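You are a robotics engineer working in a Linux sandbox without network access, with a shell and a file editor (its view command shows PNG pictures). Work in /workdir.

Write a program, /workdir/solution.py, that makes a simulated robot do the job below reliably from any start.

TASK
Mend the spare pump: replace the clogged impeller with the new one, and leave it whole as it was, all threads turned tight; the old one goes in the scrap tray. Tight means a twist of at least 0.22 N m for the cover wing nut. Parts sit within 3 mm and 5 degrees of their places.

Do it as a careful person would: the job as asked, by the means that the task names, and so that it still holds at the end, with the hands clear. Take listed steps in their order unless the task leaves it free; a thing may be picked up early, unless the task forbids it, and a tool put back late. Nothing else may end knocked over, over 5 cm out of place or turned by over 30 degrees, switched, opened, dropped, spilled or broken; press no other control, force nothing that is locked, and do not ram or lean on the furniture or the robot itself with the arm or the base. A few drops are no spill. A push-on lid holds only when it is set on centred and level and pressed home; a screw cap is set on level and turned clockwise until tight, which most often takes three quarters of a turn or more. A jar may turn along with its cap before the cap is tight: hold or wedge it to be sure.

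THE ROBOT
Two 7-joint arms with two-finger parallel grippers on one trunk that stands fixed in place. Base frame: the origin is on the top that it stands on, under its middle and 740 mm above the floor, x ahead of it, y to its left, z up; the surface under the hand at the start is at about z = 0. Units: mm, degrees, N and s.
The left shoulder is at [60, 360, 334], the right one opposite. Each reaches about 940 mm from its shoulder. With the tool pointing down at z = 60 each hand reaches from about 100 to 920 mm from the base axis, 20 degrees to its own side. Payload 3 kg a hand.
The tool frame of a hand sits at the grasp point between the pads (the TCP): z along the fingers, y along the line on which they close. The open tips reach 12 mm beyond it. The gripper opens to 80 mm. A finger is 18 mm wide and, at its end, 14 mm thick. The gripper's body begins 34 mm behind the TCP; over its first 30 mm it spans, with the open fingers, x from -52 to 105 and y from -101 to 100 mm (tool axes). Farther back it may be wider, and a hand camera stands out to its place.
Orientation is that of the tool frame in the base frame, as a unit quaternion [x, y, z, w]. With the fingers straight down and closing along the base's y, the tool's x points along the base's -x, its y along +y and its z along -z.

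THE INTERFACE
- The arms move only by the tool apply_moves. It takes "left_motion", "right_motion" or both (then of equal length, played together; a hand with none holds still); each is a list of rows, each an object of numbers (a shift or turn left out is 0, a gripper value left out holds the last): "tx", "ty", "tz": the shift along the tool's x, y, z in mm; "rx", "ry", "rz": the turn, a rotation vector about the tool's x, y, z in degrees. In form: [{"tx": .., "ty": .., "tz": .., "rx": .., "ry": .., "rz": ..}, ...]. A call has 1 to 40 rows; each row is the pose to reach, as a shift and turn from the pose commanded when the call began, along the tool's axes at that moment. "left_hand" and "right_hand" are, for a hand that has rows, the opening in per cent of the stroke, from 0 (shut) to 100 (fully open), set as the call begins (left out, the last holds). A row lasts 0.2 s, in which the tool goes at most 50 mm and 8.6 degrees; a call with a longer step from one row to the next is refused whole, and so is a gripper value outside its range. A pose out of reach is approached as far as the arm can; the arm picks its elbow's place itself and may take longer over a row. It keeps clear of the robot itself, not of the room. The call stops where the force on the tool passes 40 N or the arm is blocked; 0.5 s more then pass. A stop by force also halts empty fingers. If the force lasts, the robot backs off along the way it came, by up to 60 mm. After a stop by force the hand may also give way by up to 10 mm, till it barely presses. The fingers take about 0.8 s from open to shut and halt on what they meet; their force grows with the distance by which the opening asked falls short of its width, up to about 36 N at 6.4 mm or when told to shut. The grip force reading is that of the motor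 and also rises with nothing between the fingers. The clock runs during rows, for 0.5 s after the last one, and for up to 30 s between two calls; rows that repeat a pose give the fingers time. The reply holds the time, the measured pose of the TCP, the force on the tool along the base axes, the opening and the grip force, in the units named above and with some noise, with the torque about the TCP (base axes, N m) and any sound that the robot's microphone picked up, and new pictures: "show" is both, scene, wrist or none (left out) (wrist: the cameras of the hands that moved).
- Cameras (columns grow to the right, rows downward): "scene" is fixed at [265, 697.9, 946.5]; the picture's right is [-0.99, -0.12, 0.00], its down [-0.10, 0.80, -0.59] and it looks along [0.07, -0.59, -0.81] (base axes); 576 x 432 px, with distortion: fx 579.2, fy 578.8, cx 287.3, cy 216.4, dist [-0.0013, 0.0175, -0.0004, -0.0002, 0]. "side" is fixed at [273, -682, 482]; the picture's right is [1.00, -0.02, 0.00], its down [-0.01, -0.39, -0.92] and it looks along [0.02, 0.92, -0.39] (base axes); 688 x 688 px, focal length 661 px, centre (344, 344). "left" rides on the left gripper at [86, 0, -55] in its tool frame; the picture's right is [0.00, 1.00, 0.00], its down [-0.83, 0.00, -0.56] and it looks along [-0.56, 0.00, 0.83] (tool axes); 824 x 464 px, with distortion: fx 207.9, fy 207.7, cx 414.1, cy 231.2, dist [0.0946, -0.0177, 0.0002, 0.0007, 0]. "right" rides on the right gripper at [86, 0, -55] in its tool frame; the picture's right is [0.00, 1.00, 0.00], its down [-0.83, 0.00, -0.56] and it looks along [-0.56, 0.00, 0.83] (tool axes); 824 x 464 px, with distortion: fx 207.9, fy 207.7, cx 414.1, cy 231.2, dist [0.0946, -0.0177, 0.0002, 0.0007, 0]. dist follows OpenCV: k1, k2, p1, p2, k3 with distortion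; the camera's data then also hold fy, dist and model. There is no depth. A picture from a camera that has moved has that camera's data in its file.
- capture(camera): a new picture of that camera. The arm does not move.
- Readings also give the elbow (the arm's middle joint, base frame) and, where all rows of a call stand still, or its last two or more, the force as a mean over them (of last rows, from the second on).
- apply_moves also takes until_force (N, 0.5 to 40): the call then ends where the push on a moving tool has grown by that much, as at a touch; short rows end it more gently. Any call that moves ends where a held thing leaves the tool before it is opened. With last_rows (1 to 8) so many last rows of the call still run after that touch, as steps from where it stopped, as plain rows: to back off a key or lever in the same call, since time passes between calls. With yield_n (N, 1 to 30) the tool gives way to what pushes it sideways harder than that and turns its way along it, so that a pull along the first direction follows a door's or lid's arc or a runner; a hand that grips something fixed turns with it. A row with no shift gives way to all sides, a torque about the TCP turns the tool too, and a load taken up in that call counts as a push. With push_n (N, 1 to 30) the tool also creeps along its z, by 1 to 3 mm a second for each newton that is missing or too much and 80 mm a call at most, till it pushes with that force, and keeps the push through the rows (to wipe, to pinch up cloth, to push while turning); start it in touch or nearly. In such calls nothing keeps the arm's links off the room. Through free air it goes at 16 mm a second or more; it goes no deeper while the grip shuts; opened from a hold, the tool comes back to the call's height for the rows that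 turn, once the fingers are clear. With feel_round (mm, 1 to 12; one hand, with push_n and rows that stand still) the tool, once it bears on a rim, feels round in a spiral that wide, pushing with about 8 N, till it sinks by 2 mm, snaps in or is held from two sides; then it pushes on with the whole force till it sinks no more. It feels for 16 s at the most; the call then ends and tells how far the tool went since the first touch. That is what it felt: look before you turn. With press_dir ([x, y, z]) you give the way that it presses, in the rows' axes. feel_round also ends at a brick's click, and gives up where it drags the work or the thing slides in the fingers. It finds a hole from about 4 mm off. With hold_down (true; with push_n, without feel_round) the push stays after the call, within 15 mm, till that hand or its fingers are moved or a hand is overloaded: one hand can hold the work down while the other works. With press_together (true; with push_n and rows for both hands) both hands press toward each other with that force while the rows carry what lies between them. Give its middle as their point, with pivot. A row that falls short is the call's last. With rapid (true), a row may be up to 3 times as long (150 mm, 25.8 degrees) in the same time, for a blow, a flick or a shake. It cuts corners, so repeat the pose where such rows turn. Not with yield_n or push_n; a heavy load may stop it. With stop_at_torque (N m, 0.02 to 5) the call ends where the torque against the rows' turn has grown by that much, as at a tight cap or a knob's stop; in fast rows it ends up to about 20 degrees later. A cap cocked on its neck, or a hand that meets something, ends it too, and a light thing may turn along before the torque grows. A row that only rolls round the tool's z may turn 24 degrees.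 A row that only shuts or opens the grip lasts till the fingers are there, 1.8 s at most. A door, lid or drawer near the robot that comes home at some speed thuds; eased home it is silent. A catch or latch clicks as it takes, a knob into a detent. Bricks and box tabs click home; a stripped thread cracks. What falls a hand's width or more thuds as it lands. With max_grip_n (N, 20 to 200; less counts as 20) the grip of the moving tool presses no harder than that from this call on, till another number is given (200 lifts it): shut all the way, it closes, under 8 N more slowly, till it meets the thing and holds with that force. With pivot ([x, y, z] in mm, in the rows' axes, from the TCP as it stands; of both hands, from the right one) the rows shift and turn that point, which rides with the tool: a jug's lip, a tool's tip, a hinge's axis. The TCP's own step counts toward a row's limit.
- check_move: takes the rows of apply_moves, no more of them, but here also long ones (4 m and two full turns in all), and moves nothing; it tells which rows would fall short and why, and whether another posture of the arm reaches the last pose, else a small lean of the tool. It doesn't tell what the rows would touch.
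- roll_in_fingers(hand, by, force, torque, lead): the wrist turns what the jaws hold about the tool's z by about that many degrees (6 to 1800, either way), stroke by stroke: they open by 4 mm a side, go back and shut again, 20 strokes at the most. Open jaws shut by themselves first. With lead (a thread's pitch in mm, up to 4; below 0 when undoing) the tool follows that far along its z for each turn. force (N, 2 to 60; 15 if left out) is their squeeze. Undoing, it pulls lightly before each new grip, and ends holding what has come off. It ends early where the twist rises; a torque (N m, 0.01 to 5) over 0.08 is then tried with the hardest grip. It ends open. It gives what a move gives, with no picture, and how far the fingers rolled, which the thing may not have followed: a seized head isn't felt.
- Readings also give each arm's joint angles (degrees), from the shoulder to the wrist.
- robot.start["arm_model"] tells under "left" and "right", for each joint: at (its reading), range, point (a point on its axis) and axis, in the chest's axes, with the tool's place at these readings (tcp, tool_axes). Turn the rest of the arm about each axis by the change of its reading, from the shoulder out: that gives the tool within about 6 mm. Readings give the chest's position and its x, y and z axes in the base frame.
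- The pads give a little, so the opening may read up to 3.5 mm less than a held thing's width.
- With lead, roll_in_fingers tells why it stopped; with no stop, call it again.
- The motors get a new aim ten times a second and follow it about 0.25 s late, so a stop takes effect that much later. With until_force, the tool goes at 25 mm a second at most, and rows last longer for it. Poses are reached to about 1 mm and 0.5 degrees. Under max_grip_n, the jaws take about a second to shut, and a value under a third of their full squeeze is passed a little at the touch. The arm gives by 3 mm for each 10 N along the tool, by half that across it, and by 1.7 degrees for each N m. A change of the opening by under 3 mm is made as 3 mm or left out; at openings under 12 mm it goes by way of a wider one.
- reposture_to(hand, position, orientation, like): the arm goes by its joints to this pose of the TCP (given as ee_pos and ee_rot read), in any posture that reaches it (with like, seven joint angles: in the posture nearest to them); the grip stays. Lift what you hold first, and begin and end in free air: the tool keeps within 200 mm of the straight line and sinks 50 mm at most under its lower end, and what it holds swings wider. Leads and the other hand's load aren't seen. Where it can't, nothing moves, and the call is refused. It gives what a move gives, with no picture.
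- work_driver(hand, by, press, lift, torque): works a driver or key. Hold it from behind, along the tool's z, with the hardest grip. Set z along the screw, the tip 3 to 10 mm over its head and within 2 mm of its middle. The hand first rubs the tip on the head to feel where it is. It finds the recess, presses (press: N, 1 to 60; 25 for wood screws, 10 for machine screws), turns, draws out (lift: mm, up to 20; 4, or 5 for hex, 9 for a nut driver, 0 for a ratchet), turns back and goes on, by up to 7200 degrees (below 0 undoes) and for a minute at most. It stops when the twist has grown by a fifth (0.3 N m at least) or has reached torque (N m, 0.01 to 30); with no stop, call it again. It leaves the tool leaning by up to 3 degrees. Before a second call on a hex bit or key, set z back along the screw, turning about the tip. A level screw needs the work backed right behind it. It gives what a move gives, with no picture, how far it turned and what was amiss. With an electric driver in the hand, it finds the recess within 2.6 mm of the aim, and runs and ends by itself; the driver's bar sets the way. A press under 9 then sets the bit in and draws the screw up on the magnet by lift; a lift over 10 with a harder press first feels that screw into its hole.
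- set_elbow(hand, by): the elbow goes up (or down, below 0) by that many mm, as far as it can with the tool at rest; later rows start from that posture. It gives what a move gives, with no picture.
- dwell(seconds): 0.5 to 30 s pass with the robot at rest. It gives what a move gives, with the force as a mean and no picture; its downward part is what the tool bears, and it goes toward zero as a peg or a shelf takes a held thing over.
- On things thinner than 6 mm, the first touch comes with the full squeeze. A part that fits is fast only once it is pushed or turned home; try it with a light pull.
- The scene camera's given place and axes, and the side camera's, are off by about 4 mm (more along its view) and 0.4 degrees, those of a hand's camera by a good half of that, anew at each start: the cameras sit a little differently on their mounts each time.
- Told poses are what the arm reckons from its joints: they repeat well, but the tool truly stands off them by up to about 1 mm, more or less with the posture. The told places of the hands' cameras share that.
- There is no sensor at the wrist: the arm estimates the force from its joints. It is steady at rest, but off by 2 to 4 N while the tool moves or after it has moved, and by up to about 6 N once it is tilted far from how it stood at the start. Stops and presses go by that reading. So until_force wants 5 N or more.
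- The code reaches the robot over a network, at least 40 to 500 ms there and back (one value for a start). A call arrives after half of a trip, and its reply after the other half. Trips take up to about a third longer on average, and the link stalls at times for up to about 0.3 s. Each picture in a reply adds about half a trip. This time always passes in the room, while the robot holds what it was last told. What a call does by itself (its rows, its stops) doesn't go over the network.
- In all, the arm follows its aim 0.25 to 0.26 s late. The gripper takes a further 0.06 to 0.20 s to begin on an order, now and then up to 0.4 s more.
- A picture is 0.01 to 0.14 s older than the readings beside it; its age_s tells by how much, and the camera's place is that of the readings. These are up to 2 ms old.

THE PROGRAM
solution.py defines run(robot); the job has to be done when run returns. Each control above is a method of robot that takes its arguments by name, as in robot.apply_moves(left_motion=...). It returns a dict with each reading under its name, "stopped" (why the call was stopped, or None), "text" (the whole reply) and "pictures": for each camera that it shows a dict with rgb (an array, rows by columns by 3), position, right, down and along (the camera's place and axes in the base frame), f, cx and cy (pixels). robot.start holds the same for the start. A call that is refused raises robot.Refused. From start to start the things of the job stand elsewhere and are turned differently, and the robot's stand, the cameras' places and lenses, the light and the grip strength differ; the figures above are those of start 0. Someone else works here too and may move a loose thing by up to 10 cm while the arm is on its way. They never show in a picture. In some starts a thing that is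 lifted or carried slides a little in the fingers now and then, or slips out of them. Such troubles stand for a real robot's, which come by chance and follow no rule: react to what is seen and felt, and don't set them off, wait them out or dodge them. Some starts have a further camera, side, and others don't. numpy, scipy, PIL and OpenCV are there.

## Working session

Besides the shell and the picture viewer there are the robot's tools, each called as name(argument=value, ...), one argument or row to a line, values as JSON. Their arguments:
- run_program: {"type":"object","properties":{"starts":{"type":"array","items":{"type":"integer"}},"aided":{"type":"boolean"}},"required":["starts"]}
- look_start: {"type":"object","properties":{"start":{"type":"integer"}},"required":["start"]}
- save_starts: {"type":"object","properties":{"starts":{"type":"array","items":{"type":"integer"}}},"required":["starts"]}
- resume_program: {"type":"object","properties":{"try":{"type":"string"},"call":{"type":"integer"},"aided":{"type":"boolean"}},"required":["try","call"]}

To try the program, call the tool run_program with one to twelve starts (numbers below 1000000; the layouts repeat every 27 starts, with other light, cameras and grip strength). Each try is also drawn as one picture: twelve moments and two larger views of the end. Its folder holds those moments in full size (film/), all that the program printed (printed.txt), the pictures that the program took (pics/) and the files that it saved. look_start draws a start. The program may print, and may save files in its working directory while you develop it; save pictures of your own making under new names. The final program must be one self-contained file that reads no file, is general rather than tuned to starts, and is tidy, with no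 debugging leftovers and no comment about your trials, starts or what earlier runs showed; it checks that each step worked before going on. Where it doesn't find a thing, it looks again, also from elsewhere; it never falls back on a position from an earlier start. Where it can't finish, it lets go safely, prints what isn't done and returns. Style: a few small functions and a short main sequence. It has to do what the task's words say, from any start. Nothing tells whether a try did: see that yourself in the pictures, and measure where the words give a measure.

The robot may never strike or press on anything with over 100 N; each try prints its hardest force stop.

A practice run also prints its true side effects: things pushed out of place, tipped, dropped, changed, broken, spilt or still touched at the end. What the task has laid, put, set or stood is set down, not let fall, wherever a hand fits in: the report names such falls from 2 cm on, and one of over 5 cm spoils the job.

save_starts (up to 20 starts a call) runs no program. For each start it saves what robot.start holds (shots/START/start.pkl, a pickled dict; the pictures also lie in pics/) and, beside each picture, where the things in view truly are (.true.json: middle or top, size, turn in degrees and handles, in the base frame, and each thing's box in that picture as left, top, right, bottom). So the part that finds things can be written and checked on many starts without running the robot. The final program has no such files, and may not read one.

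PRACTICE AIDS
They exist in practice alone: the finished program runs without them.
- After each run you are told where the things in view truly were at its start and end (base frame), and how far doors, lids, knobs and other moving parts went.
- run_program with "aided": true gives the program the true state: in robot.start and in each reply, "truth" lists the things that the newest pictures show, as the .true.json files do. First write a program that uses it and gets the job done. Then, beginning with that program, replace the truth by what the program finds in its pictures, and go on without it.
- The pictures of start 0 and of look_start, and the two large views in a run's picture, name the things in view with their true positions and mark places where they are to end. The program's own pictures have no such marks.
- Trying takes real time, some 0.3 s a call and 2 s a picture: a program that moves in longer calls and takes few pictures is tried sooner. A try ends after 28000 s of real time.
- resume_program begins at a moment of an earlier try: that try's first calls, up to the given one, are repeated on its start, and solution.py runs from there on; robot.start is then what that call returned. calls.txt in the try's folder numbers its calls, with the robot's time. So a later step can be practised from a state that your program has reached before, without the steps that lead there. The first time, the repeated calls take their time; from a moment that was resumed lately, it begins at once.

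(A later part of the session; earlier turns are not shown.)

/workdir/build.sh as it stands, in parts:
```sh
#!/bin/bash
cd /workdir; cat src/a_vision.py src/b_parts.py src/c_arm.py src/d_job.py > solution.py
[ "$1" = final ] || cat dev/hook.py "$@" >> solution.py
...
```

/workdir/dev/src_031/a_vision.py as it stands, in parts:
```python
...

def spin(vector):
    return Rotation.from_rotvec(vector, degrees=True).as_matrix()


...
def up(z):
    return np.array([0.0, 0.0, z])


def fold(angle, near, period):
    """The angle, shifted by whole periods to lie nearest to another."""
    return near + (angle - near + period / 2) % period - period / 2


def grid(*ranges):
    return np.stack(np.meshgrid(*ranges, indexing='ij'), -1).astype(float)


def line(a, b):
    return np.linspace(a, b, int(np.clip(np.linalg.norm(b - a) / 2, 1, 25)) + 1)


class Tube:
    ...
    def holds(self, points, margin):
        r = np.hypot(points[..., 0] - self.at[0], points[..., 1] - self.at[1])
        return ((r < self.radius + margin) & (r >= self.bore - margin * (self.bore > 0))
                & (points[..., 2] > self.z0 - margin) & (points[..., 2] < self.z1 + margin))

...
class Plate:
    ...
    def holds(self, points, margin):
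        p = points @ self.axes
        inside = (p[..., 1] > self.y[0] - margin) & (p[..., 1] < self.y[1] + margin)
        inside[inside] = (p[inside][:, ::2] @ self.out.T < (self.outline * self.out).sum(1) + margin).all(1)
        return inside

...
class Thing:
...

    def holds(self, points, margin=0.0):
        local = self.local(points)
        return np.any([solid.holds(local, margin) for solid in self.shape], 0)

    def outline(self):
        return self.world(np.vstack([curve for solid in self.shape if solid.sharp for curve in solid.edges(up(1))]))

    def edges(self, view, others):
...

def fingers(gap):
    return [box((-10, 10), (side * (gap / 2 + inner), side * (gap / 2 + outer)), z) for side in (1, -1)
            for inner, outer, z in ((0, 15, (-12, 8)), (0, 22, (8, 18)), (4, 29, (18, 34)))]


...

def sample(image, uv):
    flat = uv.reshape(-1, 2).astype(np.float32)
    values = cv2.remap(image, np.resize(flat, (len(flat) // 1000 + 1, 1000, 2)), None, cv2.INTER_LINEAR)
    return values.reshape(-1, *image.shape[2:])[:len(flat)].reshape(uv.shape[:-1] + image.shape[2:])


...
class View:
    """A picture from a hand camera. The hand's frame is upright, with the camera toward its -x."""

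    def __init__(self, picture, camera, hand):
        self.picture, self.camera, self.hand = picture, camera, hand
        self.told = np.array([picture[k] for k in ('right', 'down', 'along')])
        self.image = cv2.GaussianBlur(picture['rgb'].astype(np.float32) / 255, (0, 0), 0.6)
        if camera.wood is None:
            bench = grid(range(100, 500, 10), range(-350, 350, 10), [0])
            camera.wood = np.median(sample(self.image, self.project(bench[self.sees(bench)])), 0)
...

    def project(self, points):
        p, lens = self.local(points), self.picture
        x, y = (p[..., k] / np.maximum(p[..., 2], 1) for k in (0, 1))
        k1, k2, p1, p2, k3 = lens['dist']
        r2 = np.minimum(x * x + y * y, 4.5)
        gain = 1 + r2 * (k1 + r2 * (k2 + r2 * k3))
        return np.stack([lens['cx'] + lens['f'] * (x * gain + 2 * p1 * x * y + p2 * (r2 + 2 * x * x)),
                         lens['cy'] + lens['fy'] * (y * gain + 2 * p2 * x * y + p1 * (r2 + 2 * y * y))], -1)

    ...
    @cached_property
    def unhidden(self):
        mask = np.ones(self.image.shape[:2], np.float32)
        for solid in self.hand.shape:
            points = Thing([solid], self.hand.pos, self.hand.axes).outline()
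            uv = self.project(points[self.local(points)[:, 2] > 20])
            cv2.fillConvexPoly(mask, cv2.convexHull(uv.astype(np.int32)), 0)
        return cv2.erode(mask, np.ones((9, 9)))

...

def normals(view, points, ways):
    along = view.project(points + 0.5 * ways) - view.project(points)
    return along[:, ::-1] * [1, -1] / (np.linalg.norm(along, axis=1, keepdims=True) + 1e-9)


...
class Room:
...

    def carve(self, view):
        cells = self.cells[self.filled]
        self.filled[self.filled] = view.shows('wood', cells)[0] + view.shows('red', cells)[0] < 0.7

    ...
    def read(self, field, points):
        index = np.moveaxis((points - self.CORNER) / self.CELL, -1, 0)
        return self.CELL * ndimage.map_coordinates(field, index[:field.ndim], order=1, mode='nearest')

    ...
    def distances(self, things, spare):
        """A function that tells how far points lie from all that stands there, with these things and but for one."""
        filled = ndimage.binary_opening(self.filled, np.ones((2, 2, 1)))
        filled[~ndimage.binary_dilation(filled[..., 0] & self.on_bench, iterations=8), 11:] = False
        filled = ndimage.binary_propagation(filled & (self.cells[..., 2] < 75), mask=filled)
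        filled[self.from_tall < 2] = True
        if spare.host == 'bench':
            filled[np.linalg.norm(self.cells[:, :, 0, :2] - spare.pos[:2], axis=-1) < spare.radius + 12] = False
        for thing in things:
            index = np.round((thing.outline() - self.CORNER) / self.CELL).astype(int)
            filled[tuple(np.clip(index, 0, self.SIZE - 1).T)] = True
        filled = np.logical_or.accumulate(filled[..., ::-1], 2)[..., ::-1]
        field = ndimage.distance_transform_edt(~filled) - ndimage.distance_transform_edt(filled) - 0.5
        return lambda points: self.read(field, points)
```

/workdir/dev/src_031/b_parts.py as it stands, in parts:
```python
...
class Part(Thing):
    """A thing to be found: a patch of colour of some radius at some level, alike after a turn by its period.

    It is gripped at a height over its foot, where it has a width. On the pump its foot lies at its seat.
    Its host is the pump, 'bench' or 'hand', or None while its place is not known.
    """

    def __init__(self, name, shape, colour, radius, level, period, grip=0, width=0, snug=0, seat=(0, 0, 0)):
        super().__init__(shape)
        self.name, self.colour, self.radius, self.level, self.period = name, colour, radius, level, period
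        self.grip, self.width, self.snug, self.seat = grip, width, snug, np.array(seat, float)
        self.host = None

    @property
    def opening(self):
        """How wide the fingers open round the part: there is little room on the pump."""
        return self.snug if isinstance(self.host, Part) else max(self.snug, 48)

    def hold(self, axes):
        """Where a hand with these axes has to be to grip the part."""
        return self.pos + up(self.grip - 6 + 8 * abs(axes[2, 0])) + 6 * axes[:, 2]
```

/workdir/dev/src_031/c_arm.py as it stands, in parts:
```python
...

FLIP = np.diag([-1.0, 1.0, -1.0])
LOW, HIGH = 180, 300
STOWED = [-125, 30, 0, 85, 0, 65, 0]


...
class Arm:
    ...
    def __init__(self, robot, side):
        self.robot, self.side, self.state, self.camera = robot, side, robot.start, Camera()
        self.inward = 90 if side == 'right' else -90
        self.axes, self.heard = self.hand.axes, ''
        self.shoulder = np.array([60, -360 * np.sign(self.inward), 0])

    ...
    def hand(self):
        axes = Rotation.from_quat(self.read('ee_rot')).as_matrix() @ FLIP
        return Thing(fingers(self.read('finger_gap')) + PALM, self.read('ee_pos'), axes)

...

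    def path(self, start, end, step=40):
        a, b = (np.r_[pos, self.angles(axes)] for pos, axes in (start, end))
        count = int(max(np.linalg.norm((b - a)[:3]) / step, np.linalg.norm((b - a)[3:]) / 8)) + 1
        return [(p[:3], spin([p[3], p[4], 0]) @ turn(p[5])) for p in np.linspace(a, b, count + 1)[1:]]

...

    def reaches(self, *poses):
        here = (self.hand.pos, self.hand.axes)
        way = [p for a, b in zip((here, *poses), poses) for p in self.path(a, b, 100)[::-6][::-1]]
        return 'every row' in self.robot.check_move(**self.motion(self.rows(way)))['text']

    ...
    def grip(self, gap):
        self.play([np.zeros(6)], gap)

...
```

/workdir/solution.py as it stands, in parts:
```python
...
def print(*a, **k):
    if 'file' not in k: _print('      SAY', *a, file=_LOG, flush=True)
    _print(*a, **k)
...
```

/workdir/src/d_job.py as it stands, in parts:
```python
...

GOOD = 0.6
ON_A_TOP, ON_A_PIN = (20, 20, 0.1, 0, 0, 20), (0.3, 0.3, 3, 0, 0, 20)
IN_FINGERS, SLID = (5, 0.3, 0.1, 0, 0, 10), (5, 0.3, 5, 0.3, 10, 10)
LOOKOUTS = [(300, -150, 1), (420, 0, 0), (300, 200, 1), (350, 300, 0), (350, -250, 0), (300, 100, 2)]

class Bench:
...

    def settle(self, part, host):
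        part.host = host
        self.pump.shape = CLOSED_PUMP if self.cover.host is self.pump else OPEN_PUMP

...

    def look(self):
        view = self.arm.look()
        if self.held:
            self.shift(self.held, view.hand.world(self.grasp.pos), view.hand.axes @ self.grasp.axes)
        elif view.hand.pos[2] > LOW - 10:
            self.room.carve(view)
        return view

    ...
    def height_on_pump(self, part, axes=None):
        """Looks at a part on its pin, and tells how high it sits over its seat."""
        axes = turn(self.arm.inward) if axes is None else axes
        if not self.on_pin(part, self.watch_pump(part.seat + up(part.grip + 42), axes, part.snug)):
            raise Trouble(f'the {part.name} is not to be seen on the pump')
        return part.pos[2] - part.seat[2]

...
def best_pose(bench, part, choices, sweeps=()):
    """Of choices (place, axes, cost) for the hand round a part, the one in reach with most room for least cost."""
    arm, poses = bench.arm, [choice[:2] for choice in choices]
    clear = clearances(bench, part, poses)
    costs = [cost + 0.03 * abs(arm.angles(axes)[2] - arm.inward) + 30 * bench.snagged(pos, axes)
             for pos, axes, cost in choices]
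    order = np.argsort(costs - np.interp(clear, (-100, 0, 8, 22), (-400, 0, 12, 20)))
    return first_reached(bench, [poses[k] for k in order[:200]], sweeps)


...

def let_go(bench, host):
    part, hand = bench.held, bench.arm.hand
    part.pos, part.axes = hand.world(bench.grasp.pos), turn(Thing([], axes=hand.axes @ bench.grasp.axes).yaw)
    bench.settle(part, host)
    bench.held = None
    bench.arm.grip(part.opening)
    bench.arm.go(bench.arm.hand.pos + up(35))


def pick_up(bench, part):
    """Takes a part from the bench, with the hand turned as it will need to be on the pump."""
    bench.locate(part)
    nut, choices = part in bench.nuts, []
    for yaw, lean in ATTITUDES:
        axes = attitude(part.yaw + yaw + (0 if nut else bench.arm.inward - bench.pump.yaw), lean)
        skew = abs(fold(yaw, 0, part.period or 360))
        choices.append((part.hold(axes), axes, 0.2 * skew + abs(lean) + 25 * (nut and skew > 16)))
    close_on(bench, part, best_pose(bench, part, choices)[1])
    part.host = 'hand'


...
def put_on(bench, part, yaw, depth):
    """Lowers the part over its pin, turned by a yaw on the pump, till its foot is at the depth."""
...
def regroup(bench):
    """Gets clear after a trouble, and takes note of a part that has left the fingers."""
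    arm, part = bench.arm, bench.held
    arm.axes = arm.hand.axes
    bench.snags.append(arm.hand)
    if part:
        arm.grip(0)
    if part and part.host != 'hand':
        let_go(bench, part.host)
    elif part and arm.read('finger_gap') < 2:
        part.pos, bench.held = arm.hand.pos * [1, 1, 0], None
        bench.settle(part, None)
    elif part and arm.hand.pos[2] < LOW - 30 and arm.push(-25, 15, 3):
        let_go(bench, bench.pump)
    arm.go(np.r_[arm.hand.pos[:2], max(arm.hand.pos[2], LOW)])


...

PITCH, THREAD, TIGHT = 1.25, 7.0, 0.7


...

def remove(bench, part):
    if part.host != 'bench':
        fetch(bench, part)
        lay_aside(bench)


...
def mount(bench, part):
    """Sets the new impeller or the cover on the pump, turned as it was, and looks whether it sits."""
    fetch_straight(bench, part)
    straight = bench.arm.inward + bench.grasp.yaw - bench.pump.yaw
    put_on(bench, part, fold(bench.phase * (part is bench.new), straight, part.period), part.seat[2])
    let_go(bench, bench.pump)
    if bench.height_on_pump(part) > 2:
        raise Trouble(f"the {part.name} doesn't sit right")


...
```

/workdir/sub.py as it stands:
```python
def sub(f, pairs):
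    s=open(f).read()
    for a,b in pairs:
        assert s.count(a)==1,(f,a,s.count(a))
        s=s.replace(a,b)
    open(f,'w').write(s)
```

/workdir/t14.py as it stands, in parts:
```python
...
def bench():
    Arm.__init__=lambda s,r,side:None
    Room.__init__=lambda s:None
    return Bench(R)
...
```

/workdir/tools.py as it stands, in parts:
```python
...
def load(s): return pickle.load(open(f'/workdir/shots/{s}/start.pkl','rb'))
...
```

```bash
cd /workdir && python3 - <<'E'
from sub import sub
sub('src/a_vision.py',[
('''def spin(vector):
''','''def spin(vector):
    """The rotation matrix of a rotation vector."""
'''),
('''def grid(*ranges):
''','''def grid(*ranges):
    """All combinations of the values, along a last axis."""
'''),
('''def line(a, b):
''','''def line(a, b):
    """Points along a straight edge."""
'''),
('''    def holds(self, points, margin=0.0):
        local''','''    def holds(self, points, margin=0.0):
        """Which points lie inside the thing, or within the margin round it."""
        local'''),
('''    def outline(self):
''','''    def outline(self):
        """Points along all its edges, seen or not."""
'''),
('''def fingers(gap):
''','''def fingers(gap):
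    """The fingers at an opening, in the hand's frame: upright at the grasp point, with the camera toward -x."""
'''),
('''def sample(image, uv):
''','''def sample(image, uv):
    """The image's values at these pixel places, and 0 outside it."""
'''),
('''    """A picture from a hand camera. The hand's frame is upright, with the camera toward its -x."""''',
 '''    """A picture from a hand camera, with the hand as it stood."""'''),
('''    def project(self, points):
''','''    def project(self, points):
        """The pixel places of points, through the lens."""
'''),
('''    def unhidden(self):
''','''    def unhidden(self):
        """Mask of all that the hand itself doesn't hide."""
'''),
('''def normals(view, points, ways):
''','''def normals(view, points, ways):
    """The directions in the picture across pieces of edge."""
'''),
('''    def carve(self, view):
''','''    def carve(self, view):
        """Frees the cells behind which the view shows the bench or the tray."""
'''),
('''        """A function that tells how far points lie from all that stands there, with these things and but for one."""
        filled = ndimage.binary_opening(self.filled, np.ones((2, 2, 1)))
        filled[~ndimage.binary_dilation(filled[..., 0] & self.on_bench, iterations=8), 11:] = False
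        filled = ndimage.binary_propagation(filled & (self.cells[..., 2] < 75), mask=filled)
''','''        """A function that tells how far points lie from all that stands there, with these things and but for one.

        Filled cells that are high up count only over or near something that stands on the bench.
        """
        filled, low = ndimage.binary_opening(self.filled, np.ones((2, 2, 1))), self.cells[..., 2] < 75
        filled &= low | ndimage.binary_dilation(filled[..., 0] & self.on_bench, iterations=8)[..., None]
        filled = ndimage.binary_propagation(filled & low, mask=filled)
'''),
])
sub('src/b_parts.py',[
('''    It is gripped at a height over its foot, where it has a width. On the pump its foot lies at its seat.
    Its host is the pump, 'bench' or 'hand', or None while its place is not known.
''','''    It is gripped at a height over its foot, where it has a width, and the snug opening just clears it.
    On the pump its foot lies at its seat. Its host is the pump, 'bench' or 'hand', or None while it is lost.
'''),
])
sub('src/c_arm.py',[
('''LOW, HIGH = 180, 300
STOWED = [-125, 30, 0, 85, 0, 65, 0]
''','''LOW, HIGH = 180, 300  # heights at which the hand passes over the pump, and over tall things
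STOWED = [-125, 30, 0, 85, 0, 65, 0]  # joint angles of the arm that isn't needed
'''),
('''FLIP = np.diag([-1.0, 1.0, -1.0])
''','''FLIP = np.diag([-1.0, 1.0, -1.0])  # between the hand's upright frame and the tool frame
'''),
('''    def path(self, start, end, step=40):
''','''    def path(self, start, end, step=40):
        """Poses along the straight way between two, a row apart."""
'''),
('''    def reaches(self, *poses):
''','''    def reaches(self, *poses):
        """Whether the arm can go through these poses, one after the other."""
'''),
('''        self.inward = 90 if side == 'right' else -90
''','''        self.inward = 90 if side == 'right' else -90  # the hand's yaw in the middle of the wrist's range
'''),
])
sub('src/d_job.py',[
('''GOOD = 0.6
ON_A_TOP, ON_A_PIN = (20, 20, 0.1, 0, 0, 20), (0.3, 0.3, 3, 0, 0, 20)
IN_FINGERS, SLID = (5, 0.3, 0.1, 0, 0, 10), (5, 0.3, 5, 0.3, 10, 10)
LOOKOUTS''','''GOOD = 0.6  # the share of a part's edges that a picture has to show
ON_A_TOP, ON_A_PIN = (20, 20, 0.1, 0, 0, 20), (0.3, 0.3, 3, 0, 0, 20)  # the slack that fits are given
IN_FINGERS, SLID = (5, 0.3, 0.1, 0, 0, 10), (5, 0.3, 5, 0.3, 10, 10)
LOOKOUTS'''),
('''    def settle(self, part, host):
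''','''    def settle(self, part, host):
        """Notes what a part now rests on."""
'''),
('''    def look(self):
        view = self.arm.look()
''','''    def look(self):
        """Takes a picture, and brings the held part's pose or the map of the room up to date."""
        view = self.arm.look()
'''),
('''    order = np.argsort(costs - np.interp(clear, (-100, 0, 8, 22), (-400, 0, 12, 20)))''',
 '''    order = np.argsort(costs - np.interp(clear, (-100, 0, 8, 22), (-800, 0, 12, 20)))'''),
('''def let_go(bench, host):
''','''def let_go(bench, host):
    """Opens the fingers round the part where it now rests, and draws them up."""
'''),
('''        skew = abs(fold(yaw, 0, part.period or 360))
''','''        skew = abs(fold(yaw, 0, 360 if part in (bench.cover, bench.cap) else part.period))
'''),
('''    arm.axes = arm.hand.axes
    bench.snags.append(arm.hand)
    if part:
        arm.grip(0)
    if part and part.host != 'hand':
        let_go(bench, part.host)
    elif part and arm.read('finger_gap') < 2:
        part.pos, bench.held = arm.hand.pos * [1, 1, 0], None
        bench.settle(part, None)
''','''    arm.axes = arm.hand.axes
    bench.snags.append(arm.hand)
    if part:
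        arm.grip(0)
    if part and part.host != 'hand':
        let_go(bench, part.host)
    elif part and arm.read('finger_gap') < 2:
        part.pos, bench.held = bench.snags.pop().pos * [1, 1, 0], None
        bench.settle(part, None)
'''),
('''PITCH, THREAD, TIGHT = 1.25, 7.0, 0.7
''','''PITCH, THREAD = 1.25, 7.0  # a nut's rise in one turn, and in all till it comes free
TIGHT = 0.7  # N m, well over the twist asked for, as the arm can only estimate it
'''),
('''def remove(bench, part):
''','''def remove(bench, part):
    """Takes a part off the pump and stands it on the bench."""
'''),
('''    put_on(bench, part, fold(bench.phase * (part is bench.new), straight, part.period), part.seat[2])
    let_go(bench, bench.pump)
    if bench.height_on_pump(part) > 2:
''','''    yaw = fold(bench.phase if part is bench.new else 0, straight, part.period)
    put_on(bench, part, yaw, part.seat[2])
    let_go(bench, bench.pump)
    if bench.height_on_pump(part) > 2 or abs(fold(part.yaw - bench.pump.yaw - yaw, 0, part.period)) > 4:
'''),
])
E
./build.sh final; awk 'length>120{print FILENAME": "FNR": "length}' src/*.py; python3 -m pyflakes solution.py 2>&1 | head; python3 - <<'E'
import re,ast
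s=open('/workdir/solution.py').read()
t=ast.parse(s)
names=set()
for n in ast.walk(t):
    if isinstance(n,(ast.FunctionDef,ast.ClassDef)): names.add(n.name)
    if isinstance(n,ast.Attribute) and isinstance(n.ctx,ast.Store): names.add(n.attr)
    if isinstance(n,ast.Name) and isinstance(n.ctx,ast.Store): names.add(n.id)
print([n for n in names if len(re.findall(r'\b'+n+r'\b',s))<2])
print(sorted(((n.end_lineno-n.lineno+1,n.name) for n in ast.walk(t) if isinstance(n,ast.FunctionDef)),reverse=True)[:8])
import numpy as np
print(np.array([-60,-660,9])[2]+6*np.arange(24)[10:12])
E
grep -h -E "FIT (new impeller|cover) .* n=(14|40) " runs/0{25,29,31}_*/log.txt | grep -o "eyaw=[-0-9]*" | sort | uniq -c
```

```text
1169 solution.py
python3.13: No module named pyflakes
[]
[(35, 'fit'), (24, 'crank'), (19, 'unscrew'), (18, 'set_down'), (18, 'go'), (17, 'edges'), (17, 'distances'), (16, 'press_on')]
[69 75]
     53 eyaw=-0
      2 eyaw=-1
     50 eyaw=0
      1 eyaw=1
```

run_program(
  starts=[200,201,202,203,204,205,206,207,208,209,210,211],
)

```text
start 200: the program ran to its end; ended at 925 s after 463 calls; force stops 0; side effects: none; picture: runs/032_start200/film.png
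truly, at the start (base frame, mm): new impeller middle [213.0, -11.0, 15.0], turned 138.0 degrees; pump cover middle [245.0, 150.0, 106.0], turned -90.0 degrees; shaft cap middle [245.0, 150.0, 105.0], turned -90.0 degrees; cover wing nut middle [245.0, 218.0, 105.0], turned -90.0 degrees; cover wing nut middle [245.0, 82.0, 105.0], turned -90.0 degrees; scrap top [393.0, -92.0, 4.0], turned -83.0 degrees; pump leaflet middle [591.0, 73.0, 133.0], turned -88.0 degrees; scrap tray middle [393.0, -92.0, 14.0], turned -83.0 degrees
truly, at the end (base frame, mm): new impeller middle [245.0, 150.0, 81.0], turned 149.0 degrees; pump cover middle [246.0, 151.0, 106.0], turned -90.0 degrees; shaft cap middle [245.0, 150.0, 105.0], turned -90.0 degrees; cover wing nut middle [245.0, 218.0, 105.0], turned 133.0 degrees; cover wing nut middle [245.0, 82.0, 105.0], turned -45.0 degrees; clogged impeller middle [393.0, -91.0, 19.0], turned -150.0 degrees; scrap top [393.0, -92.0, 4.0], turned -83.0 degrees; spare pump body middle [258.0, 150.0, 53.0], turned -90.0 degrees; scrap tray middle [393.0, -92.0, 14.0], turned -83.0 degrees; pump leaflet middle [591.0, 73.0, 133.0], turned -88.0 degrees; penlight middle [190.0, -210.0, 11.0], turned 1.0 degrees; grease tub middle [30.0, -170.0, 35.0], turned -86.0 degrees

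start 201: the program ran to its end; ended at 806 s after 517 calls; force stops 0; side effects: none; picture: runs/032_start201/film.png
truly, at the start (base frame, mm): new impeller middle [86.0, 186.0, 15.0], turned 5.0 degrees; pump cover middle [245.0, 200.0, 106.0], turned -90.0 degrees; shaft cap middle [245.0, 200.0, 105.0], turned -90.0 degrees; cover wing nut middle [245.0, 268.0, 105.0], turned -90.0 degrees; cover wing nut middle [245.0, 132.0, 105.0], turned -90.0 degrees; clogged impeller middle [245.0, 200.0, 81.0], turned -90.0 degrees; scrap top [263.0, 6.0, 4.0], turned -66.0 degrees; pump leaflet middle [576.0, 268.0, 133.0], turned -86.0 degrees; scrap tray middle [263.0, 6.0, 14.0], turned -66.0 degrees
truly, at the end (base frame, mm): new impeller middle [86.0, 186.0, 15.0], turned 5.0 degrees; pump cover middle [440.0, -259.0, 26.0], turned -90.0 degrees; shaft cap middle [273.0, -209.0, 10.0], turned -73.0 degrees; cover wing nut middle [420.0, -99.0, 11.0], turned 90.0 degrees; cover wing nut middle [480.0, -158.0, 11.0], turned -87.0 degrees; clogged impeller middle [245.0, 200.0, 81.0], turned -90.0 degrees; scrap top [263.0, 6.0, 4.0], turned -66.0 degrees; penlight middle [190.0, -160.0, 11.0], turned 1.0 degrees; scrap tray middle [263.0, 6.0, 14.0], turned -66.0 degrees; grease tub middle [30.0, -120.0, 35.0], turned -86.0 degrees
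Trouble: a part slipped out of the fingers
Trouble: the shaft cap is not where it was
Trouble: the shaft cap is not where it was
Trouble: the shaft cap is not where it was
Trouble: the shaft cap is not where it was
Trouble: the shaft cap is nowhere to be seen
Trouble: the shaft cap is not where it was
Trouble: the shaft cap is not where it was
Not done: remove shaft cap
Not done: scrap clogged impeller
Not done: mount new impeller
Not done: press on shaft cap
Not done: mount cover
Not done: screw on wing nut
Not done: screw on wing nut
Not done: tighten wing nut
Not done: tighten wing nut

start 202: the program ran to its end; ended at 1079 s after 486 calls; force stops 0; side effects: none; picture: runs/032_start202/film.png
truly, at the start (base frame, mm): new impeller middle [98.0, 98.0, 15.0], turned 10.0 degrees; pump cover middle [295.0, 200.0, 106.0], turned -90.0 degrees; shaft cap middle [295.0, 200.0, 105.0], turned -90.0 degrees; cover wing nut middle [295.0, 268.0, 105.0], turned -90.0 degrees; cover wing nut middle [295.0, 132.0, 105.0], turned -90.0 degrees; scrap top [332.0, 1.0, 4.0], turned -109.0 degrees; pump leaflet middle [609.0, 200.0, 133.0], turned -89.0 degrees; spare pump body middle [308.0, 200.0, 53.0], turned -90.0 degrees; scrap tray middle [332.0, 1.0, 14.0], turned -109.0 degrees
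truly, at the end (base frame, mm): new impeller middle [295.0, 200.0, 81.0], turned -90.0 degrees; pump cover middle [295.0, 200.0, 106.0], turned -90.0 degrees; shaft cap middle [295.0, 200.0, 105.0], turned -88.0 degrees; cover wing nut middle [295.0, 268.0, 105.0], turned 142.0 degrees; cover wing nut middle [295.0, 132.0, 105.0], turned -40.0 degrees; clogged impeller middle [332.0, 2.0, 19.0], turned -75.0 degrees; scrap top [332.0, 1.0, 4.0], turned -109.0 degrees; spare pump body middle [308.0, 200.0, 53.0], turned -90.0 degrees; scrap tray middle [332.0, 1.0, 14.0], turned -109.0 degrees; pump leaflet middle [609.0, 200.0, 133.0], turned -89.0 degrees; penlight middle [240.0, -160.0, 11.0], turned 1.0 degrees; grease tub middle [80.0, -120.0, 35.0], turned -86.0 degrees
Trouble: the shaft cap is not where it was

start 203: the program ran to its end; ended at 920 s after 501 calls; force stops 0; side effects: none; picture: runs/032_start203/film.png
truly, at the start (base frame, mm): new impeller middle [144.0, -96.0, 15.0], turned 146.0 degrees; pump cover middle [195.0, 150.0, 106.0], turned -90.0 degrees; shaft cap middle [195.0, 150.0, 105.0], turned -90.0 degrees; cover wing nut middle [195.0, 218.0, 105.0], turned -90.0 degrees; cover wing nut middle [195.0, 82.0, 105.0], turned -90.0 degrees; scrap top [278.0, -72.0, 4.0], turned -98.0 degrees; pump leaflet middle [521.0, 201.0, 133.0], turned -99.0 degrees; scrap tray middle [278.0, -72.0, 14.0], turned -98.0 degrees
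truly, at the end (base frame, mm): new impeller middle [195.0, 150.0, 81.0], turned 90.0 degrees; pump cover middle [195.0, 150.0, 106.0], turned -90.0 degrees; shaft cap middle [195.0, 150.0, 105.0], turned -102.0 degrees; cover wing nut middle [195.0, 218.0, 105.0], turned 124.0 degrees; cover wing nut middle [195.0, 82.0, 105.0], turned -48.0 degrees; clogged impeller middle [277.0, -72.0, 19.0], turned -90.0 degrees; scrap top [278.0, -72.0, 4.0], turned -98.0 degrees; spare pump body middle [209.0, 150.0, 53.0], turned -90.0 degrees; scrap tray middle [278.0, -72.0, 14.0], turned -98.0 degrees; pump leaflet middle [521.0, 201.0, 133.0], turned -99.0 degrees; penlight middle [140.0, -210.0, 11.0], turned 1.0 degrees; grease tub middle [-20.0, -170.0, 35.0], turned -86.0 degrees
Trouble: a part slipped out of the fingers

start 204: the program ran to its end; ended at 801 s after 463 calls; force stops 0; side effects: none; picture: runs/032_start204/film.png
truly, at the start (base frame, mm): new impeller middle [116.0, 108.0, 15.0], turned 43.0 degrees; pump cover middle [295.0, 200.0, 106.0], turned -90.0 degrees; shaft cap middle [295.0, 200.0, 105.0], turned -90.0 degrees; cover wing nut middle [295.0, 268.0, 105.0], turned -90.0 degrees; cover wing nut middle [295.0, 132.0, 105.0], turned -90.0 degrees; scrap top [421.0, -31.0, 4.0], turned -98.0 degrees; pump leaflet middle [614.0, 195.0, 133.0], turned -93.0 degrees; scrap tray middle [421.0, -31.0, 14.0], turned -98.0 degrees
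truly, at the end (base frame, mm): new impeller middle [294.0, 200.0, 81.0], turned -90.0 degrees; pump cover middle [295.0, 201.0, 106.0], turned -90.0 degrees; shaft cap middle [295.0, 200.0, 106.0], turned -82.0 degrees; cover wing nut middle [295.0, 268.0, 105.0], turned 126.0 degrees; cover wing nut middle [295.0, 132.0, 105.0], turned -37.0 degrees; clogged impeller middle [422.0, -31.0, 19.0], turned -134.0 degrees; scrap top [421.0, -31.0, 4.0], turned -98.0 degrees; spare pump body middle [308.0, 200.0, 53.0], turned -90.0 degrees; scrap tray middle [421.0, -31.0, 14.0], turned -98.0 degrees; pump leaflet middle [614.0, 195.0, 133.0], turned -93.0 degrees; penlight middle [240.0, -160.0, 11.0], turned 1.0 degrees; grease tub middle [80.0, -120.0, 35.0], turned -86.0 degrees

start 205: the program ran to its end; ended at 863 s after 497 calls; force stops 0; side effects: none; picture: runs/032_start205/film.png
truly, at the start (base frame, mm): new impeller middle [99.0, -2.0, 15.0], turned -4.0 degrees; pump cover middle [295.0, 200.0, 106.0], turned -90.0 degrees; cover wing nut middle [295.0, 268.0, 105.0], turned -90.0 degrees; cover wing nut middle [295.0, 132.0, 105.0], turned -90.0 degrees; scrap top [410.0, -9.0, 4.0], turned -41.0 degrees; pump leaflet middle [667.0, 192.0, 133.0], turned -85.0 degrees; scrap tray middle [410.0, -9.0, 14.0], turned -41.0 degrees; spare pump body middle [308.0, 200.0, 53.0], turned -90.0 degrees
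truly, at the end (base frame, mm): new impeller middle [294.0, 200.0, 81.0], turned 149.0 degrees; pump cover middle [295.0, 200.0, 106.0], turned -90.0 degrees; shaft cap middle [295.0, 200.0, 105.0], turned -99.0 degrees; cover wing nut middle [295.0, 268.0, 105.0], turned 133.0 degrees; cover wing nut middle [294.0, 132.0, 105.0], turned -58.0 degrees; clogged impeller middle [410.0, -8.0, 19.0], turned -92.0 degrees; scrap top [410.0, -9.0, 4.0], turned -41.0 degrees; spare pump body middle [308.0, 200.0, 53.0], turned -90.0 degrees; scrap tray middle [410.0, -9.0, 14.0], turned -41.0 degrees; penlight middle [240.0, -160.0, 11.0], turned 1.0 degrees; grease tub middle [80.0, -120.0, 35.0], turned -86.0 degrees; pump leaflet middle [667.0, 192.0, 133.0], turned -85.0 degrees

start 206: the program ran to its end; ended at 912 s after 494 calls; force stops 0; side effects: none; picture: runs/032_start206/film.png
truly, at the start (base frame, mm): new impeller middle [141.0, -20.0, 15.0], turned 98.0 degrees; pump cover middle [295.0, 150.0, 106.0], turned -90.0 degrees; shaft cap middle [295.0, 150.0, 105.0], turned -90.0 degrees; cover wing nut middle [295.0, 218.0, 105.0], turned -90.0 degrees; cover wing nut middle [295.0, 82.0, 105.0], turned -90.0 degrees; scrap top [353.0, -82.0, 4.0], turned -85.0 degrees; scrap tray middle [353.0, -82.0, 14.0], turned -85.0 degrees; pump leaflet middle [658.0, 193.0, 133.0], turned -94.0 degrees; penlight middle [240.0, -210.0, 11.0], turned 1.0 degrees; spare pump body middle [308.0, 150.0, 53.0], turned -90.0 degrees
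truly, at the end (base frame, mm): new impeller middle [295.0, 151.0, 81.0], turned -30.0 degrees; pump cover middle [295.0, 151.0, 106.0], turned -90.0 degrees; shaft cap middle [295.0, 150.0, 105.0], turned -90.0 degrees; cover wing nut middle [295.0, 218.0, 105.0], turned -39.0 degrees; cover wing nut middle [295.0, 82.0, 105.0], turned -42.0 degrees; clogged impeller middle [355.0, -81.0, 19.0], turned -105.0 degrees; scrap top [354.0, -82.0, 4.0], turned -85.0 degrees; spare pump body middle [308.0, 150.0, 53.0], turned -90.0 degrees; scrap tray middle [354.0, -82.0, 14.0], turned -85.0 degrees; penlight middle [240.0, -210.0, 11.0], turned 1.0 degrees; grease tub middle [80.0, -170.0, 35.0], turned -86.0 degrees; pump leaflet middle [658.0, 193.0, 133.0], turned -94.0 degrees

start 207: the program ran to its end; ended at 888 s after 469 calls; force stops 0; side effects: none; picture: runs/032_start207/film.png
truly, at the start (base frame, mm): new impeller middle [85.0, 133.0, 15.0], turned 31.0 degrees; pump cover middle [245.0, 150.0, 106.0], turned -90.0 degrees; shaft cap middle [245.0, 150.0, 105.0], turned -90.0 degrees; cover wing nut middle [245.0, 218.0, 105.0], turned -90.0 degrees; cover wing nut middle [245.0, 82.0, 105.0], turned -90.0 degrees; scrap top [347.0, -90.0, 4.0], turned -84.0 degrees; pump leaflet middle [544.0, 104.0, 133.0], turned -92.0 degrees; scrap tray middle [347.0, -90.0, 14.0], turned -84.0 degrees; spare pump body middle [258.0, 150.0, 53.0], turned -90.0 degrees
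truly, at the end (base frame, mm): new impeller middle [245.0, 150.0, 81.0], turned 90.0 degrees; pump cover middle [244.0, 151.0, 106.0], turned -90.0 degrees; shaft cap middle [245.0, 150.0, 105.0], turned -90.0 degrees; cover wing nut middle [245.0, 218.0, 105.0], turned 130.0 degrees; cover wing nut middle [245.0, 82.0, 105.0], turned -42.0 degrees; clogged impeller middle [345.0, -89.0, 19.0], turned -135.0 degrees; scrap top [345.0, -90.0, 4.0], turned -84.0 degrees; spare pump body middle [258.0, 150.0, 53.0], turned -90.0 degrees; scrap tray middle [345.0, -90.0, 14.0], turned -84.0 degrees; pump leaflet middle [392.0, 330.0, 70.0], turned -71.0 degrees; penlight middle [190.0, -210.0, 11.0], turned 1.0 degrees; grease tub middle [30.0, -170.0, 35.0], turned -86.0 degrees
Trouble: the cover is not where it was
Trouble: the cover doesn't go on

start 208: the program ran to its end; ended at 816 s after 452 calls; force stops 0; side effects: none; picture: runs/032_start208/film.png
truly, at the start (base frame, mm): new impeller middle [134.0, 89.0, 15.0], turned -1.0 degrees; pump cover middle [295.0, 200.0, 106.0], turned -90.0 degrees; shaft cap middle [295.0, 200.0, 105.0], turned -90.0 degrees; cover wing nut middle [295.0, 268.0, 105.0], turned -90.0 degrees; cover wing nut middle [295.0, 132.0, 105.0], turned -90.0 degrees; scrap top [267.0, -25.0, 4.0], turned -72.0 degrees; pump leaflet middle [538.0, 298.0, 133.0], turned -85.0 degrees; spare pump body middle [308.0, 200.0, 53.0], turned -90.0 degrees
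truly, at the end (base frame, mm): new impeller middle [295.0, 200.0, 81.0], turned -89.0 degrees; pump cover middle [295.0, 200.0, 106.0], turned -90.0 degrees; shaft cap middle [295.0, 200.0, 105.0], turned -91.0 degrees; cover wing nut middle [295.0, 268.0, 105.0], turned 133.0 degrees; cover wing nut middle [295.0, 132.0, 105.0], turned -51.0 degrees; clogged impeller middle [268.0, -23.0, 19.0], turned -90.0 degrees; scrap top [267.0, -25.0, 4.0], turned -72.0 degrees; spare pump body middle [308.0, 200.0, 53.0], turned -90.0 degrees; scrap tray middle [267.0, -25.0, 14.0], turned -72.0 degrees; pump leaflet middle [538.0, 298.0, 133.0], turned -85.0 degrees; penlight middle [240.0, -160.0, 11.0], turned 1.0 degrees; grease tub middle [80.0, -120.0, 35.0], turned -86.0 degrees

start 209: the program ran to its end; ended at 811 s after 469 calls; force stops 0; side effects: none; picture: runs/032_start209/film.png
truly, at the start (base frame, mm): new impeller middle [283.0, 391.0, 15.0], turned 68.0 degrees; pump cover middle [295.0, 200.0, 106.0], turned -90.0 degrees; shaft cap middle [295.0, 200.0, 105.0], turned -90.0 degrees; cover wing nut middle [295.0, 268.0, 105.0], turned -90.0 degrees; cover wing nut middle [295.0, 132.0, 105.0], turned -90.0 degrees; scrap top [263.0, -27.0, 4.0], turned -76.0 degrees; pump leaflet middle [588.0, 293.0, 133.0], turned -86.0 degrees; scrap tray middle [263.0, -27.0, 14.0], turned -76.0 degrees; spare pump body middle [308.0, 200.0, 53.0], turned -90.0 degrees
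truly, at the end (base frame, mm): new impeller middle [295.0, 200.0, 81.0], turned 90.0 degrees; pump cover middle [295.0, 201.0, 106.0], turned -90.0 degrees; shaft cap middle [295.0, 200.0, 105.0], turned -90.0 degrees; cover wing nut middle [295.0, 268.0, 105.0], turned 130.0 degrees; cover wing nut middle [295.0, 132.0, 105.0], turned -45.0 degrees; clogged impeller middle [264.0, -26.0, 19.0], turned -105.0 degrees; scrap top [263.0, -27.0, 4.0], turned -76.0 degrees; spare pump body middle [308.0, 200.0, 53.0], turned -90.0 degrees; scrap tray middle [263.0, -27.0, 14.0], turned -76.0 degrees; pump leaflet middle [588.0, 293.0, 133.0], turned -86.0 degrees; penlight middle [240.0, -160.0, 11.0], turned 1.0 degrees; grease tub middle [80.0, -120.0, 35.0], turned -86.0 degrees

start 210: the program ran to its end; ended at 805 s after 475 calls; force stops 0; side effects: none; picture: runs/032_start210/film.png
truly, at the start (base frame, mm): new impeller middle [101.0, 132.0, 15.0], turned -164.0 degrees; pump cover middle [245.0, 200.0, 106.0], turned -90.0 degrees; shaft cap middle [245.0, 200.0, 105.0], turned -90.0 degrees; cover wing nut middle [245.0, 268.0, 105.0], turned -90.0 degrees; cover wing nut middle [245.0, 132.0, 105.0], turned -90.0 degrees; scrap top [322.0, -37.0, 4.0], turned -92.0 degrees; pump leaflet middle [598.0, 201.0, 133.0], turned -104.0 degrees; scrap tray middle [322.0, -37.0, 14.0], turned -92.0 degrees; spare pump body middle [258.0, 200.0, 53.0], turned -90.0 degrees
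truly, at the end (base frame, mm): new impeller middle [245.0, 201.0, 81.0], turned 30.0 degrees; pump cover middle [245.0, 201.0, 106.0], turned -90.0 degrees; shaft cap middle [245.0, 200.0, 106.0], turned -90.0 degrees; cover wing nut middle [245.0, 268.0, 105.0], turned 131.0 degrees; cover wing nut middle [245.0, 132.0, 105.0], turned -39.0 degrees; clogged impeller middle [322.0, -36.0, 19.0], turned -120.0 degrees; scrap top [322.0, -37.0, 4.0], turned -92.0 degrees; spare pump body middle [258.0, 200.0, 53.0], turned -90.0 degrees; scrap tray middle [322.0, -37.0, 14.0], turned -92.0 degrees; pump leaflet middle [598.0, 201.0, 133.0], turned -104.0 degrees; penlight middle [190.0, -160.0, 11.0], turned 1.0 degrees; grease tub middle [30.0, -120.0, 35.0], turned -86.0 degrees

start 211: the program ran to its end; ended at 1067 s after 528 calls; force stops 0; side effects: none; picture: runs/032_start211/film.png
truly, at the start (base frame, mm): new impeller middle [119.0, -12.0, 15.0], turned 7.0 degrees; pump cover middle [245.0, 150.0, 106.0], turned -90.0 degrees; shaft cap middle [245.0, 150.0, 105.0], turned -90.0 degrees; cover wing nut middle [245.0, 218.0, 105.0], turned -90.0 degrees; cover wing nut middle [245.0, 82.0, 105.0], turned -90.0 degrees; scrap top [280.0, -49.0, 4.0], turned -117.0 degrees; pump leaflet middle [521.0, 234.0, 133.0], turned -98.0 degrees
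truly, at the end (base frame, mm): new impeller middle [245.0, 150.0, 81.0], turned -150.0 degrees; pump cover middle [245.0, 150.0, 106.0], turned -90.0 degrees; shaft cap middle [245.0, 150.0, 105.0], turned -43.0 degrees; cover wing nut middle [245.0, 218.0, 105.0], turned 145.0 degrees; cover wing nut middle [245.0, 82.0, 105.0], turned -52.0 degrees; clogged impeller middle [281.0, -47.0, 19.0], turned -75.0 degrees; scrap top [280.0, -49.0, 4.0], turned -117.0 degrees; spare pump body middle [258.0, 150.0, 53.0], turned -90.0 degrees; scrap tray middle [280.0, -49.0, 14.0], turned -117.0 degrees; pump leaflet middle [521.0, 234.0, 133.0], turned -98.0 degrees; penlight middle [190.0, -210.0, 11.0], turned 1.0 degrees; grease tub middle [30.0, -170.0, 35.0], turned -86.0 degrees
Trouble: the new impeller is not where it was
Trouble: the shaft cap has slid in the fingers
```

View /workdir/runs/032_start207/film.png

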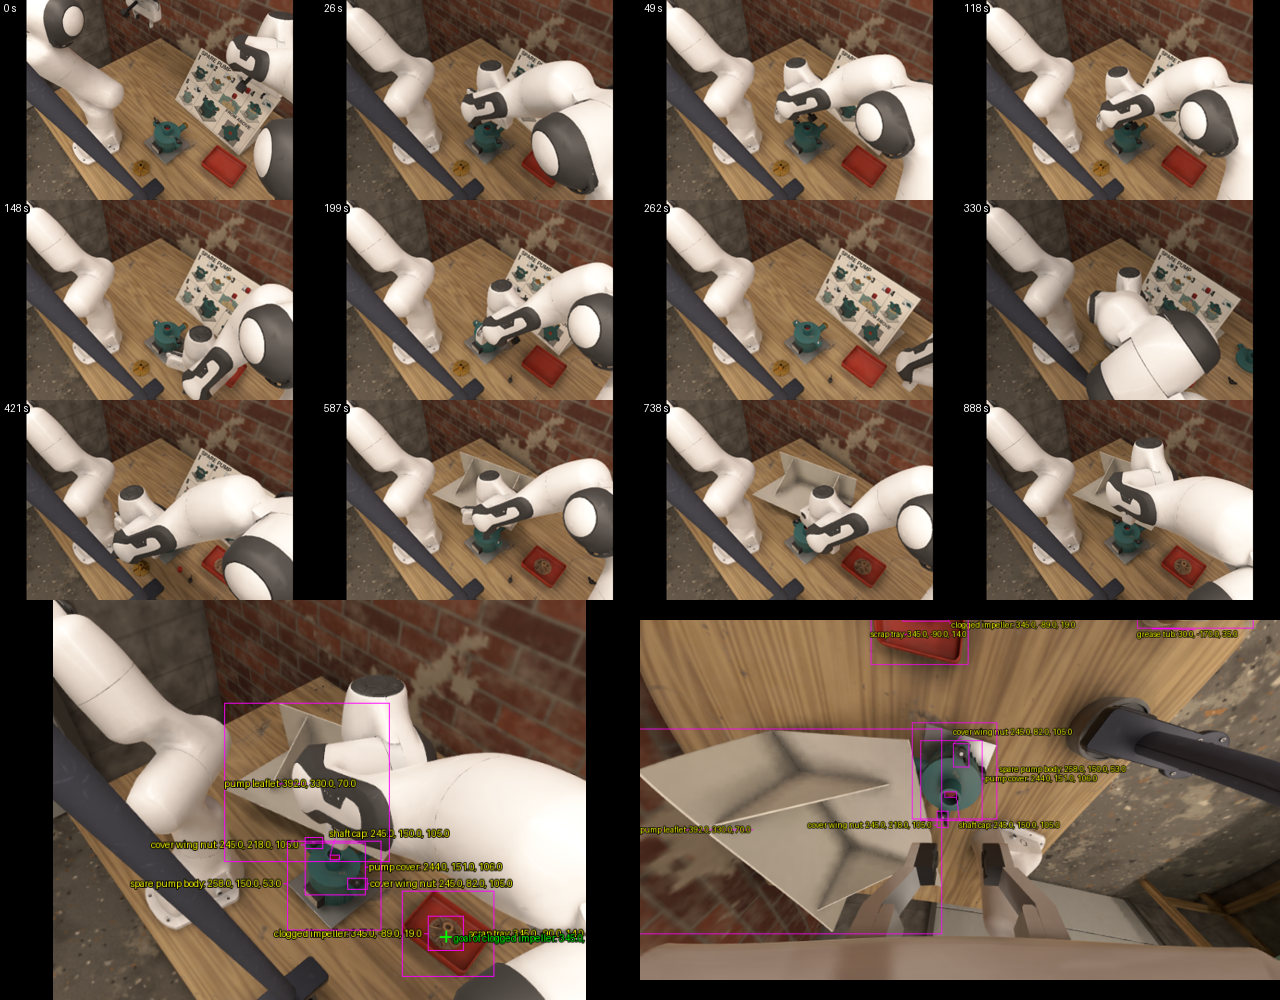

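```bash
cd /workdir && cp solution.py dev/solution_032.py && ls runs/032_start207 runs/032_start207/film | head -40; ls runs/032_start207/pics | head -8; ls runs/032_start207/pics | wc -l; sed -n 1,4p runs/032_start207/calls.txt | cut -c1-250
```

```text
runs/032_start207:
calls.txt
film
film.png
pics
printed.txt
solution.py

runs/032_start207/film:
00_0s.png
01_26s.png
02_49s.png
03_118s.png
04_148s.png
05_199s.png
06_262s.png
07_330s.png
08_421s.png
09_587s.png
10_738s.png
11_888s.png
000_left.json
000_left.png
000_right.json
000_right.png
000_scene.json
000_scene.png
000_side.json
000_side.png
172
1 0.8 s apply_moves
2 1.8 s apply_moves
3 4.8 s apply_moves
4 7.8 s apply_moves
```

```bash
cd /workdir && python3 - <<'E'
import json,glob,os
fs=sorted(glob.glob('runs/032_start207/pics/*.json'))
d=json.load(open(fs[10])); print(d.keys())
for f in fs[44:72]:
    d=json.load(open(f)); print(os.path.basename(f), [round(x) for x in d['position']], [round(x,2) for x in d['along']], d.get('time_s'))
E
awk '$2>500 && $2<600' runs/032_start207/calls.txt | tr '\n' ';' | sed 's/apply_moves/m/g; s/check_move/c/g' | cut -c1-1200
```

```text
dict_keys(['position', 'right', 'down', 'along', 'f', 'cx', 'cy', 'fy', 'dist', 'model', 'age_s'])
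227_right.json [244, 64, 151] [0.0, 0.56, -0.83] None
236_right.json [286, -151, 134] [0.4, 0.4, -0.83] None
241_right.json [285, -150, 124] [0.4, 0.4, -0.83] None
245_right.json [347, -175, 355] [0.0, 0.56, -0.83] None
249_right.json [200, 48, 242] [-0.0, 0.56, -0.83] None
254_right.json [0, 122, 113] [0.56, 0.08, -0.83] None
257_right.json [-2, 121, 84] [0.56, 0.08, -0.82] None
264_right.json [210, 70, 216] [0.22, 0.51, -0.83] None
273_right.json [244, 64, 193] [-0.0, 0.56, -0.83] None
277_right.json [200, -65, 245] [-0.0, 0.56, -0.83] None
281_right.json [157, -54, 97] [0.28, 0.49, -0.83] None
286_right.json [157, -56, 68] [0.28, 0.49, -0.83] None
292_right.json [245, 64, 200] [0.0, 0.57, -0.82] None
299_right.json [244, 64, 208] [-0.0, 0.56, -0.83] None
305_right.json [244, 64, 206] [0.0, 0.57, -0.82] None
310_right.json [580, -346, 249] [-0.0, 0.56, -0.83] None
314_right.json [537, -335, 126] [0.28, 0.49, -0.83] None
318_right.json [579, -346, 249] [0.0, 0.56, -0.83] None
321_right.json [589, -351, 249] [0.0, 0.56, -0.83] None
327_right.json [570, -290, 125] [0.54, 0.17, -0.83] None
330_right.json [571, -290, 98] [0.53, 0.17, -0.83] None
337_right.json [184, 88, 225] [0.4, 0.4, -0.83] None
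346_right.json [184, 90, 225] [0.4, 0.4, -0.83] None
356_right.json [244, 64, 220] [-0.0, 0.56, -0.83] None
360_right.json [198, -126, 245] [-0.0, 0.56, -0.83] None
364_right.json [126, -84, 96] [0.49, 0.29, -0.83] None
367_right.json [126, -84, 68] [0.49, 0.29, -0.83] None
375_right.json [329, 211, 200] [-0.56, 0.05, -0.83] None
271 503.8 s m;272 505.8 s m;273 506.6 s m;274 507.0 s c;275 508.4 s m;276 513.4 s m;277 514.2 s m;278 515.6 s m;279 515.7 s c;280 517.1 s m;281 517.9 s m;282 519.2 s c;283 520.0 s m;284 520.8 s m;285 521.3 s c;286 522.6 s m;287 525.4 s m;288 535.1 s m;289 536.0 s m;290 537.0 s m;291 538.8 s m;292 539.6 s m;293 540.7 s m;294 542.4 s m;295 544.4 s m;296 548.0 s m;297 553.7 s m;298 554.5 s m;299 556.4 s m;300 557.4 s m;301 560.1 s m;302 569.5 s m;303 570.2 s m;304 572.6 s m;305 573.6 s m;306 574.6 s m;307 575.4 s m;308 581.8 s m;309 582.8 s m;310 586.5 s m;311 587.5 s m;312 588.3 s m;313 589.1 s m;314 590.9 s m;315 592.1 s m;316 592.9 s m;317 594.4 s c;318 595.2 s m;319 597.4 s m;320 598.4 s m;321 598.8 s c;
```

```bash
cd /workdir && python3 - <<'E'
import cv2,numpy as np
ims=[]
for n in (305,310,314,318,321,327,330,337,346):
    im=cv2.resize(cv2.imread(f'runs/032_start207/pics/{n}_right.png'),(450,253)); cv2.putText(im,str(n),(5,20),0,0.7,(0,255,255),2); ims.append(im)
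cv2.imwrite('v/a.png',np.vstack([np.hstack(ims[i:i+3]) for i in (0,3,6)]))
E
```

```text
(no output)
```

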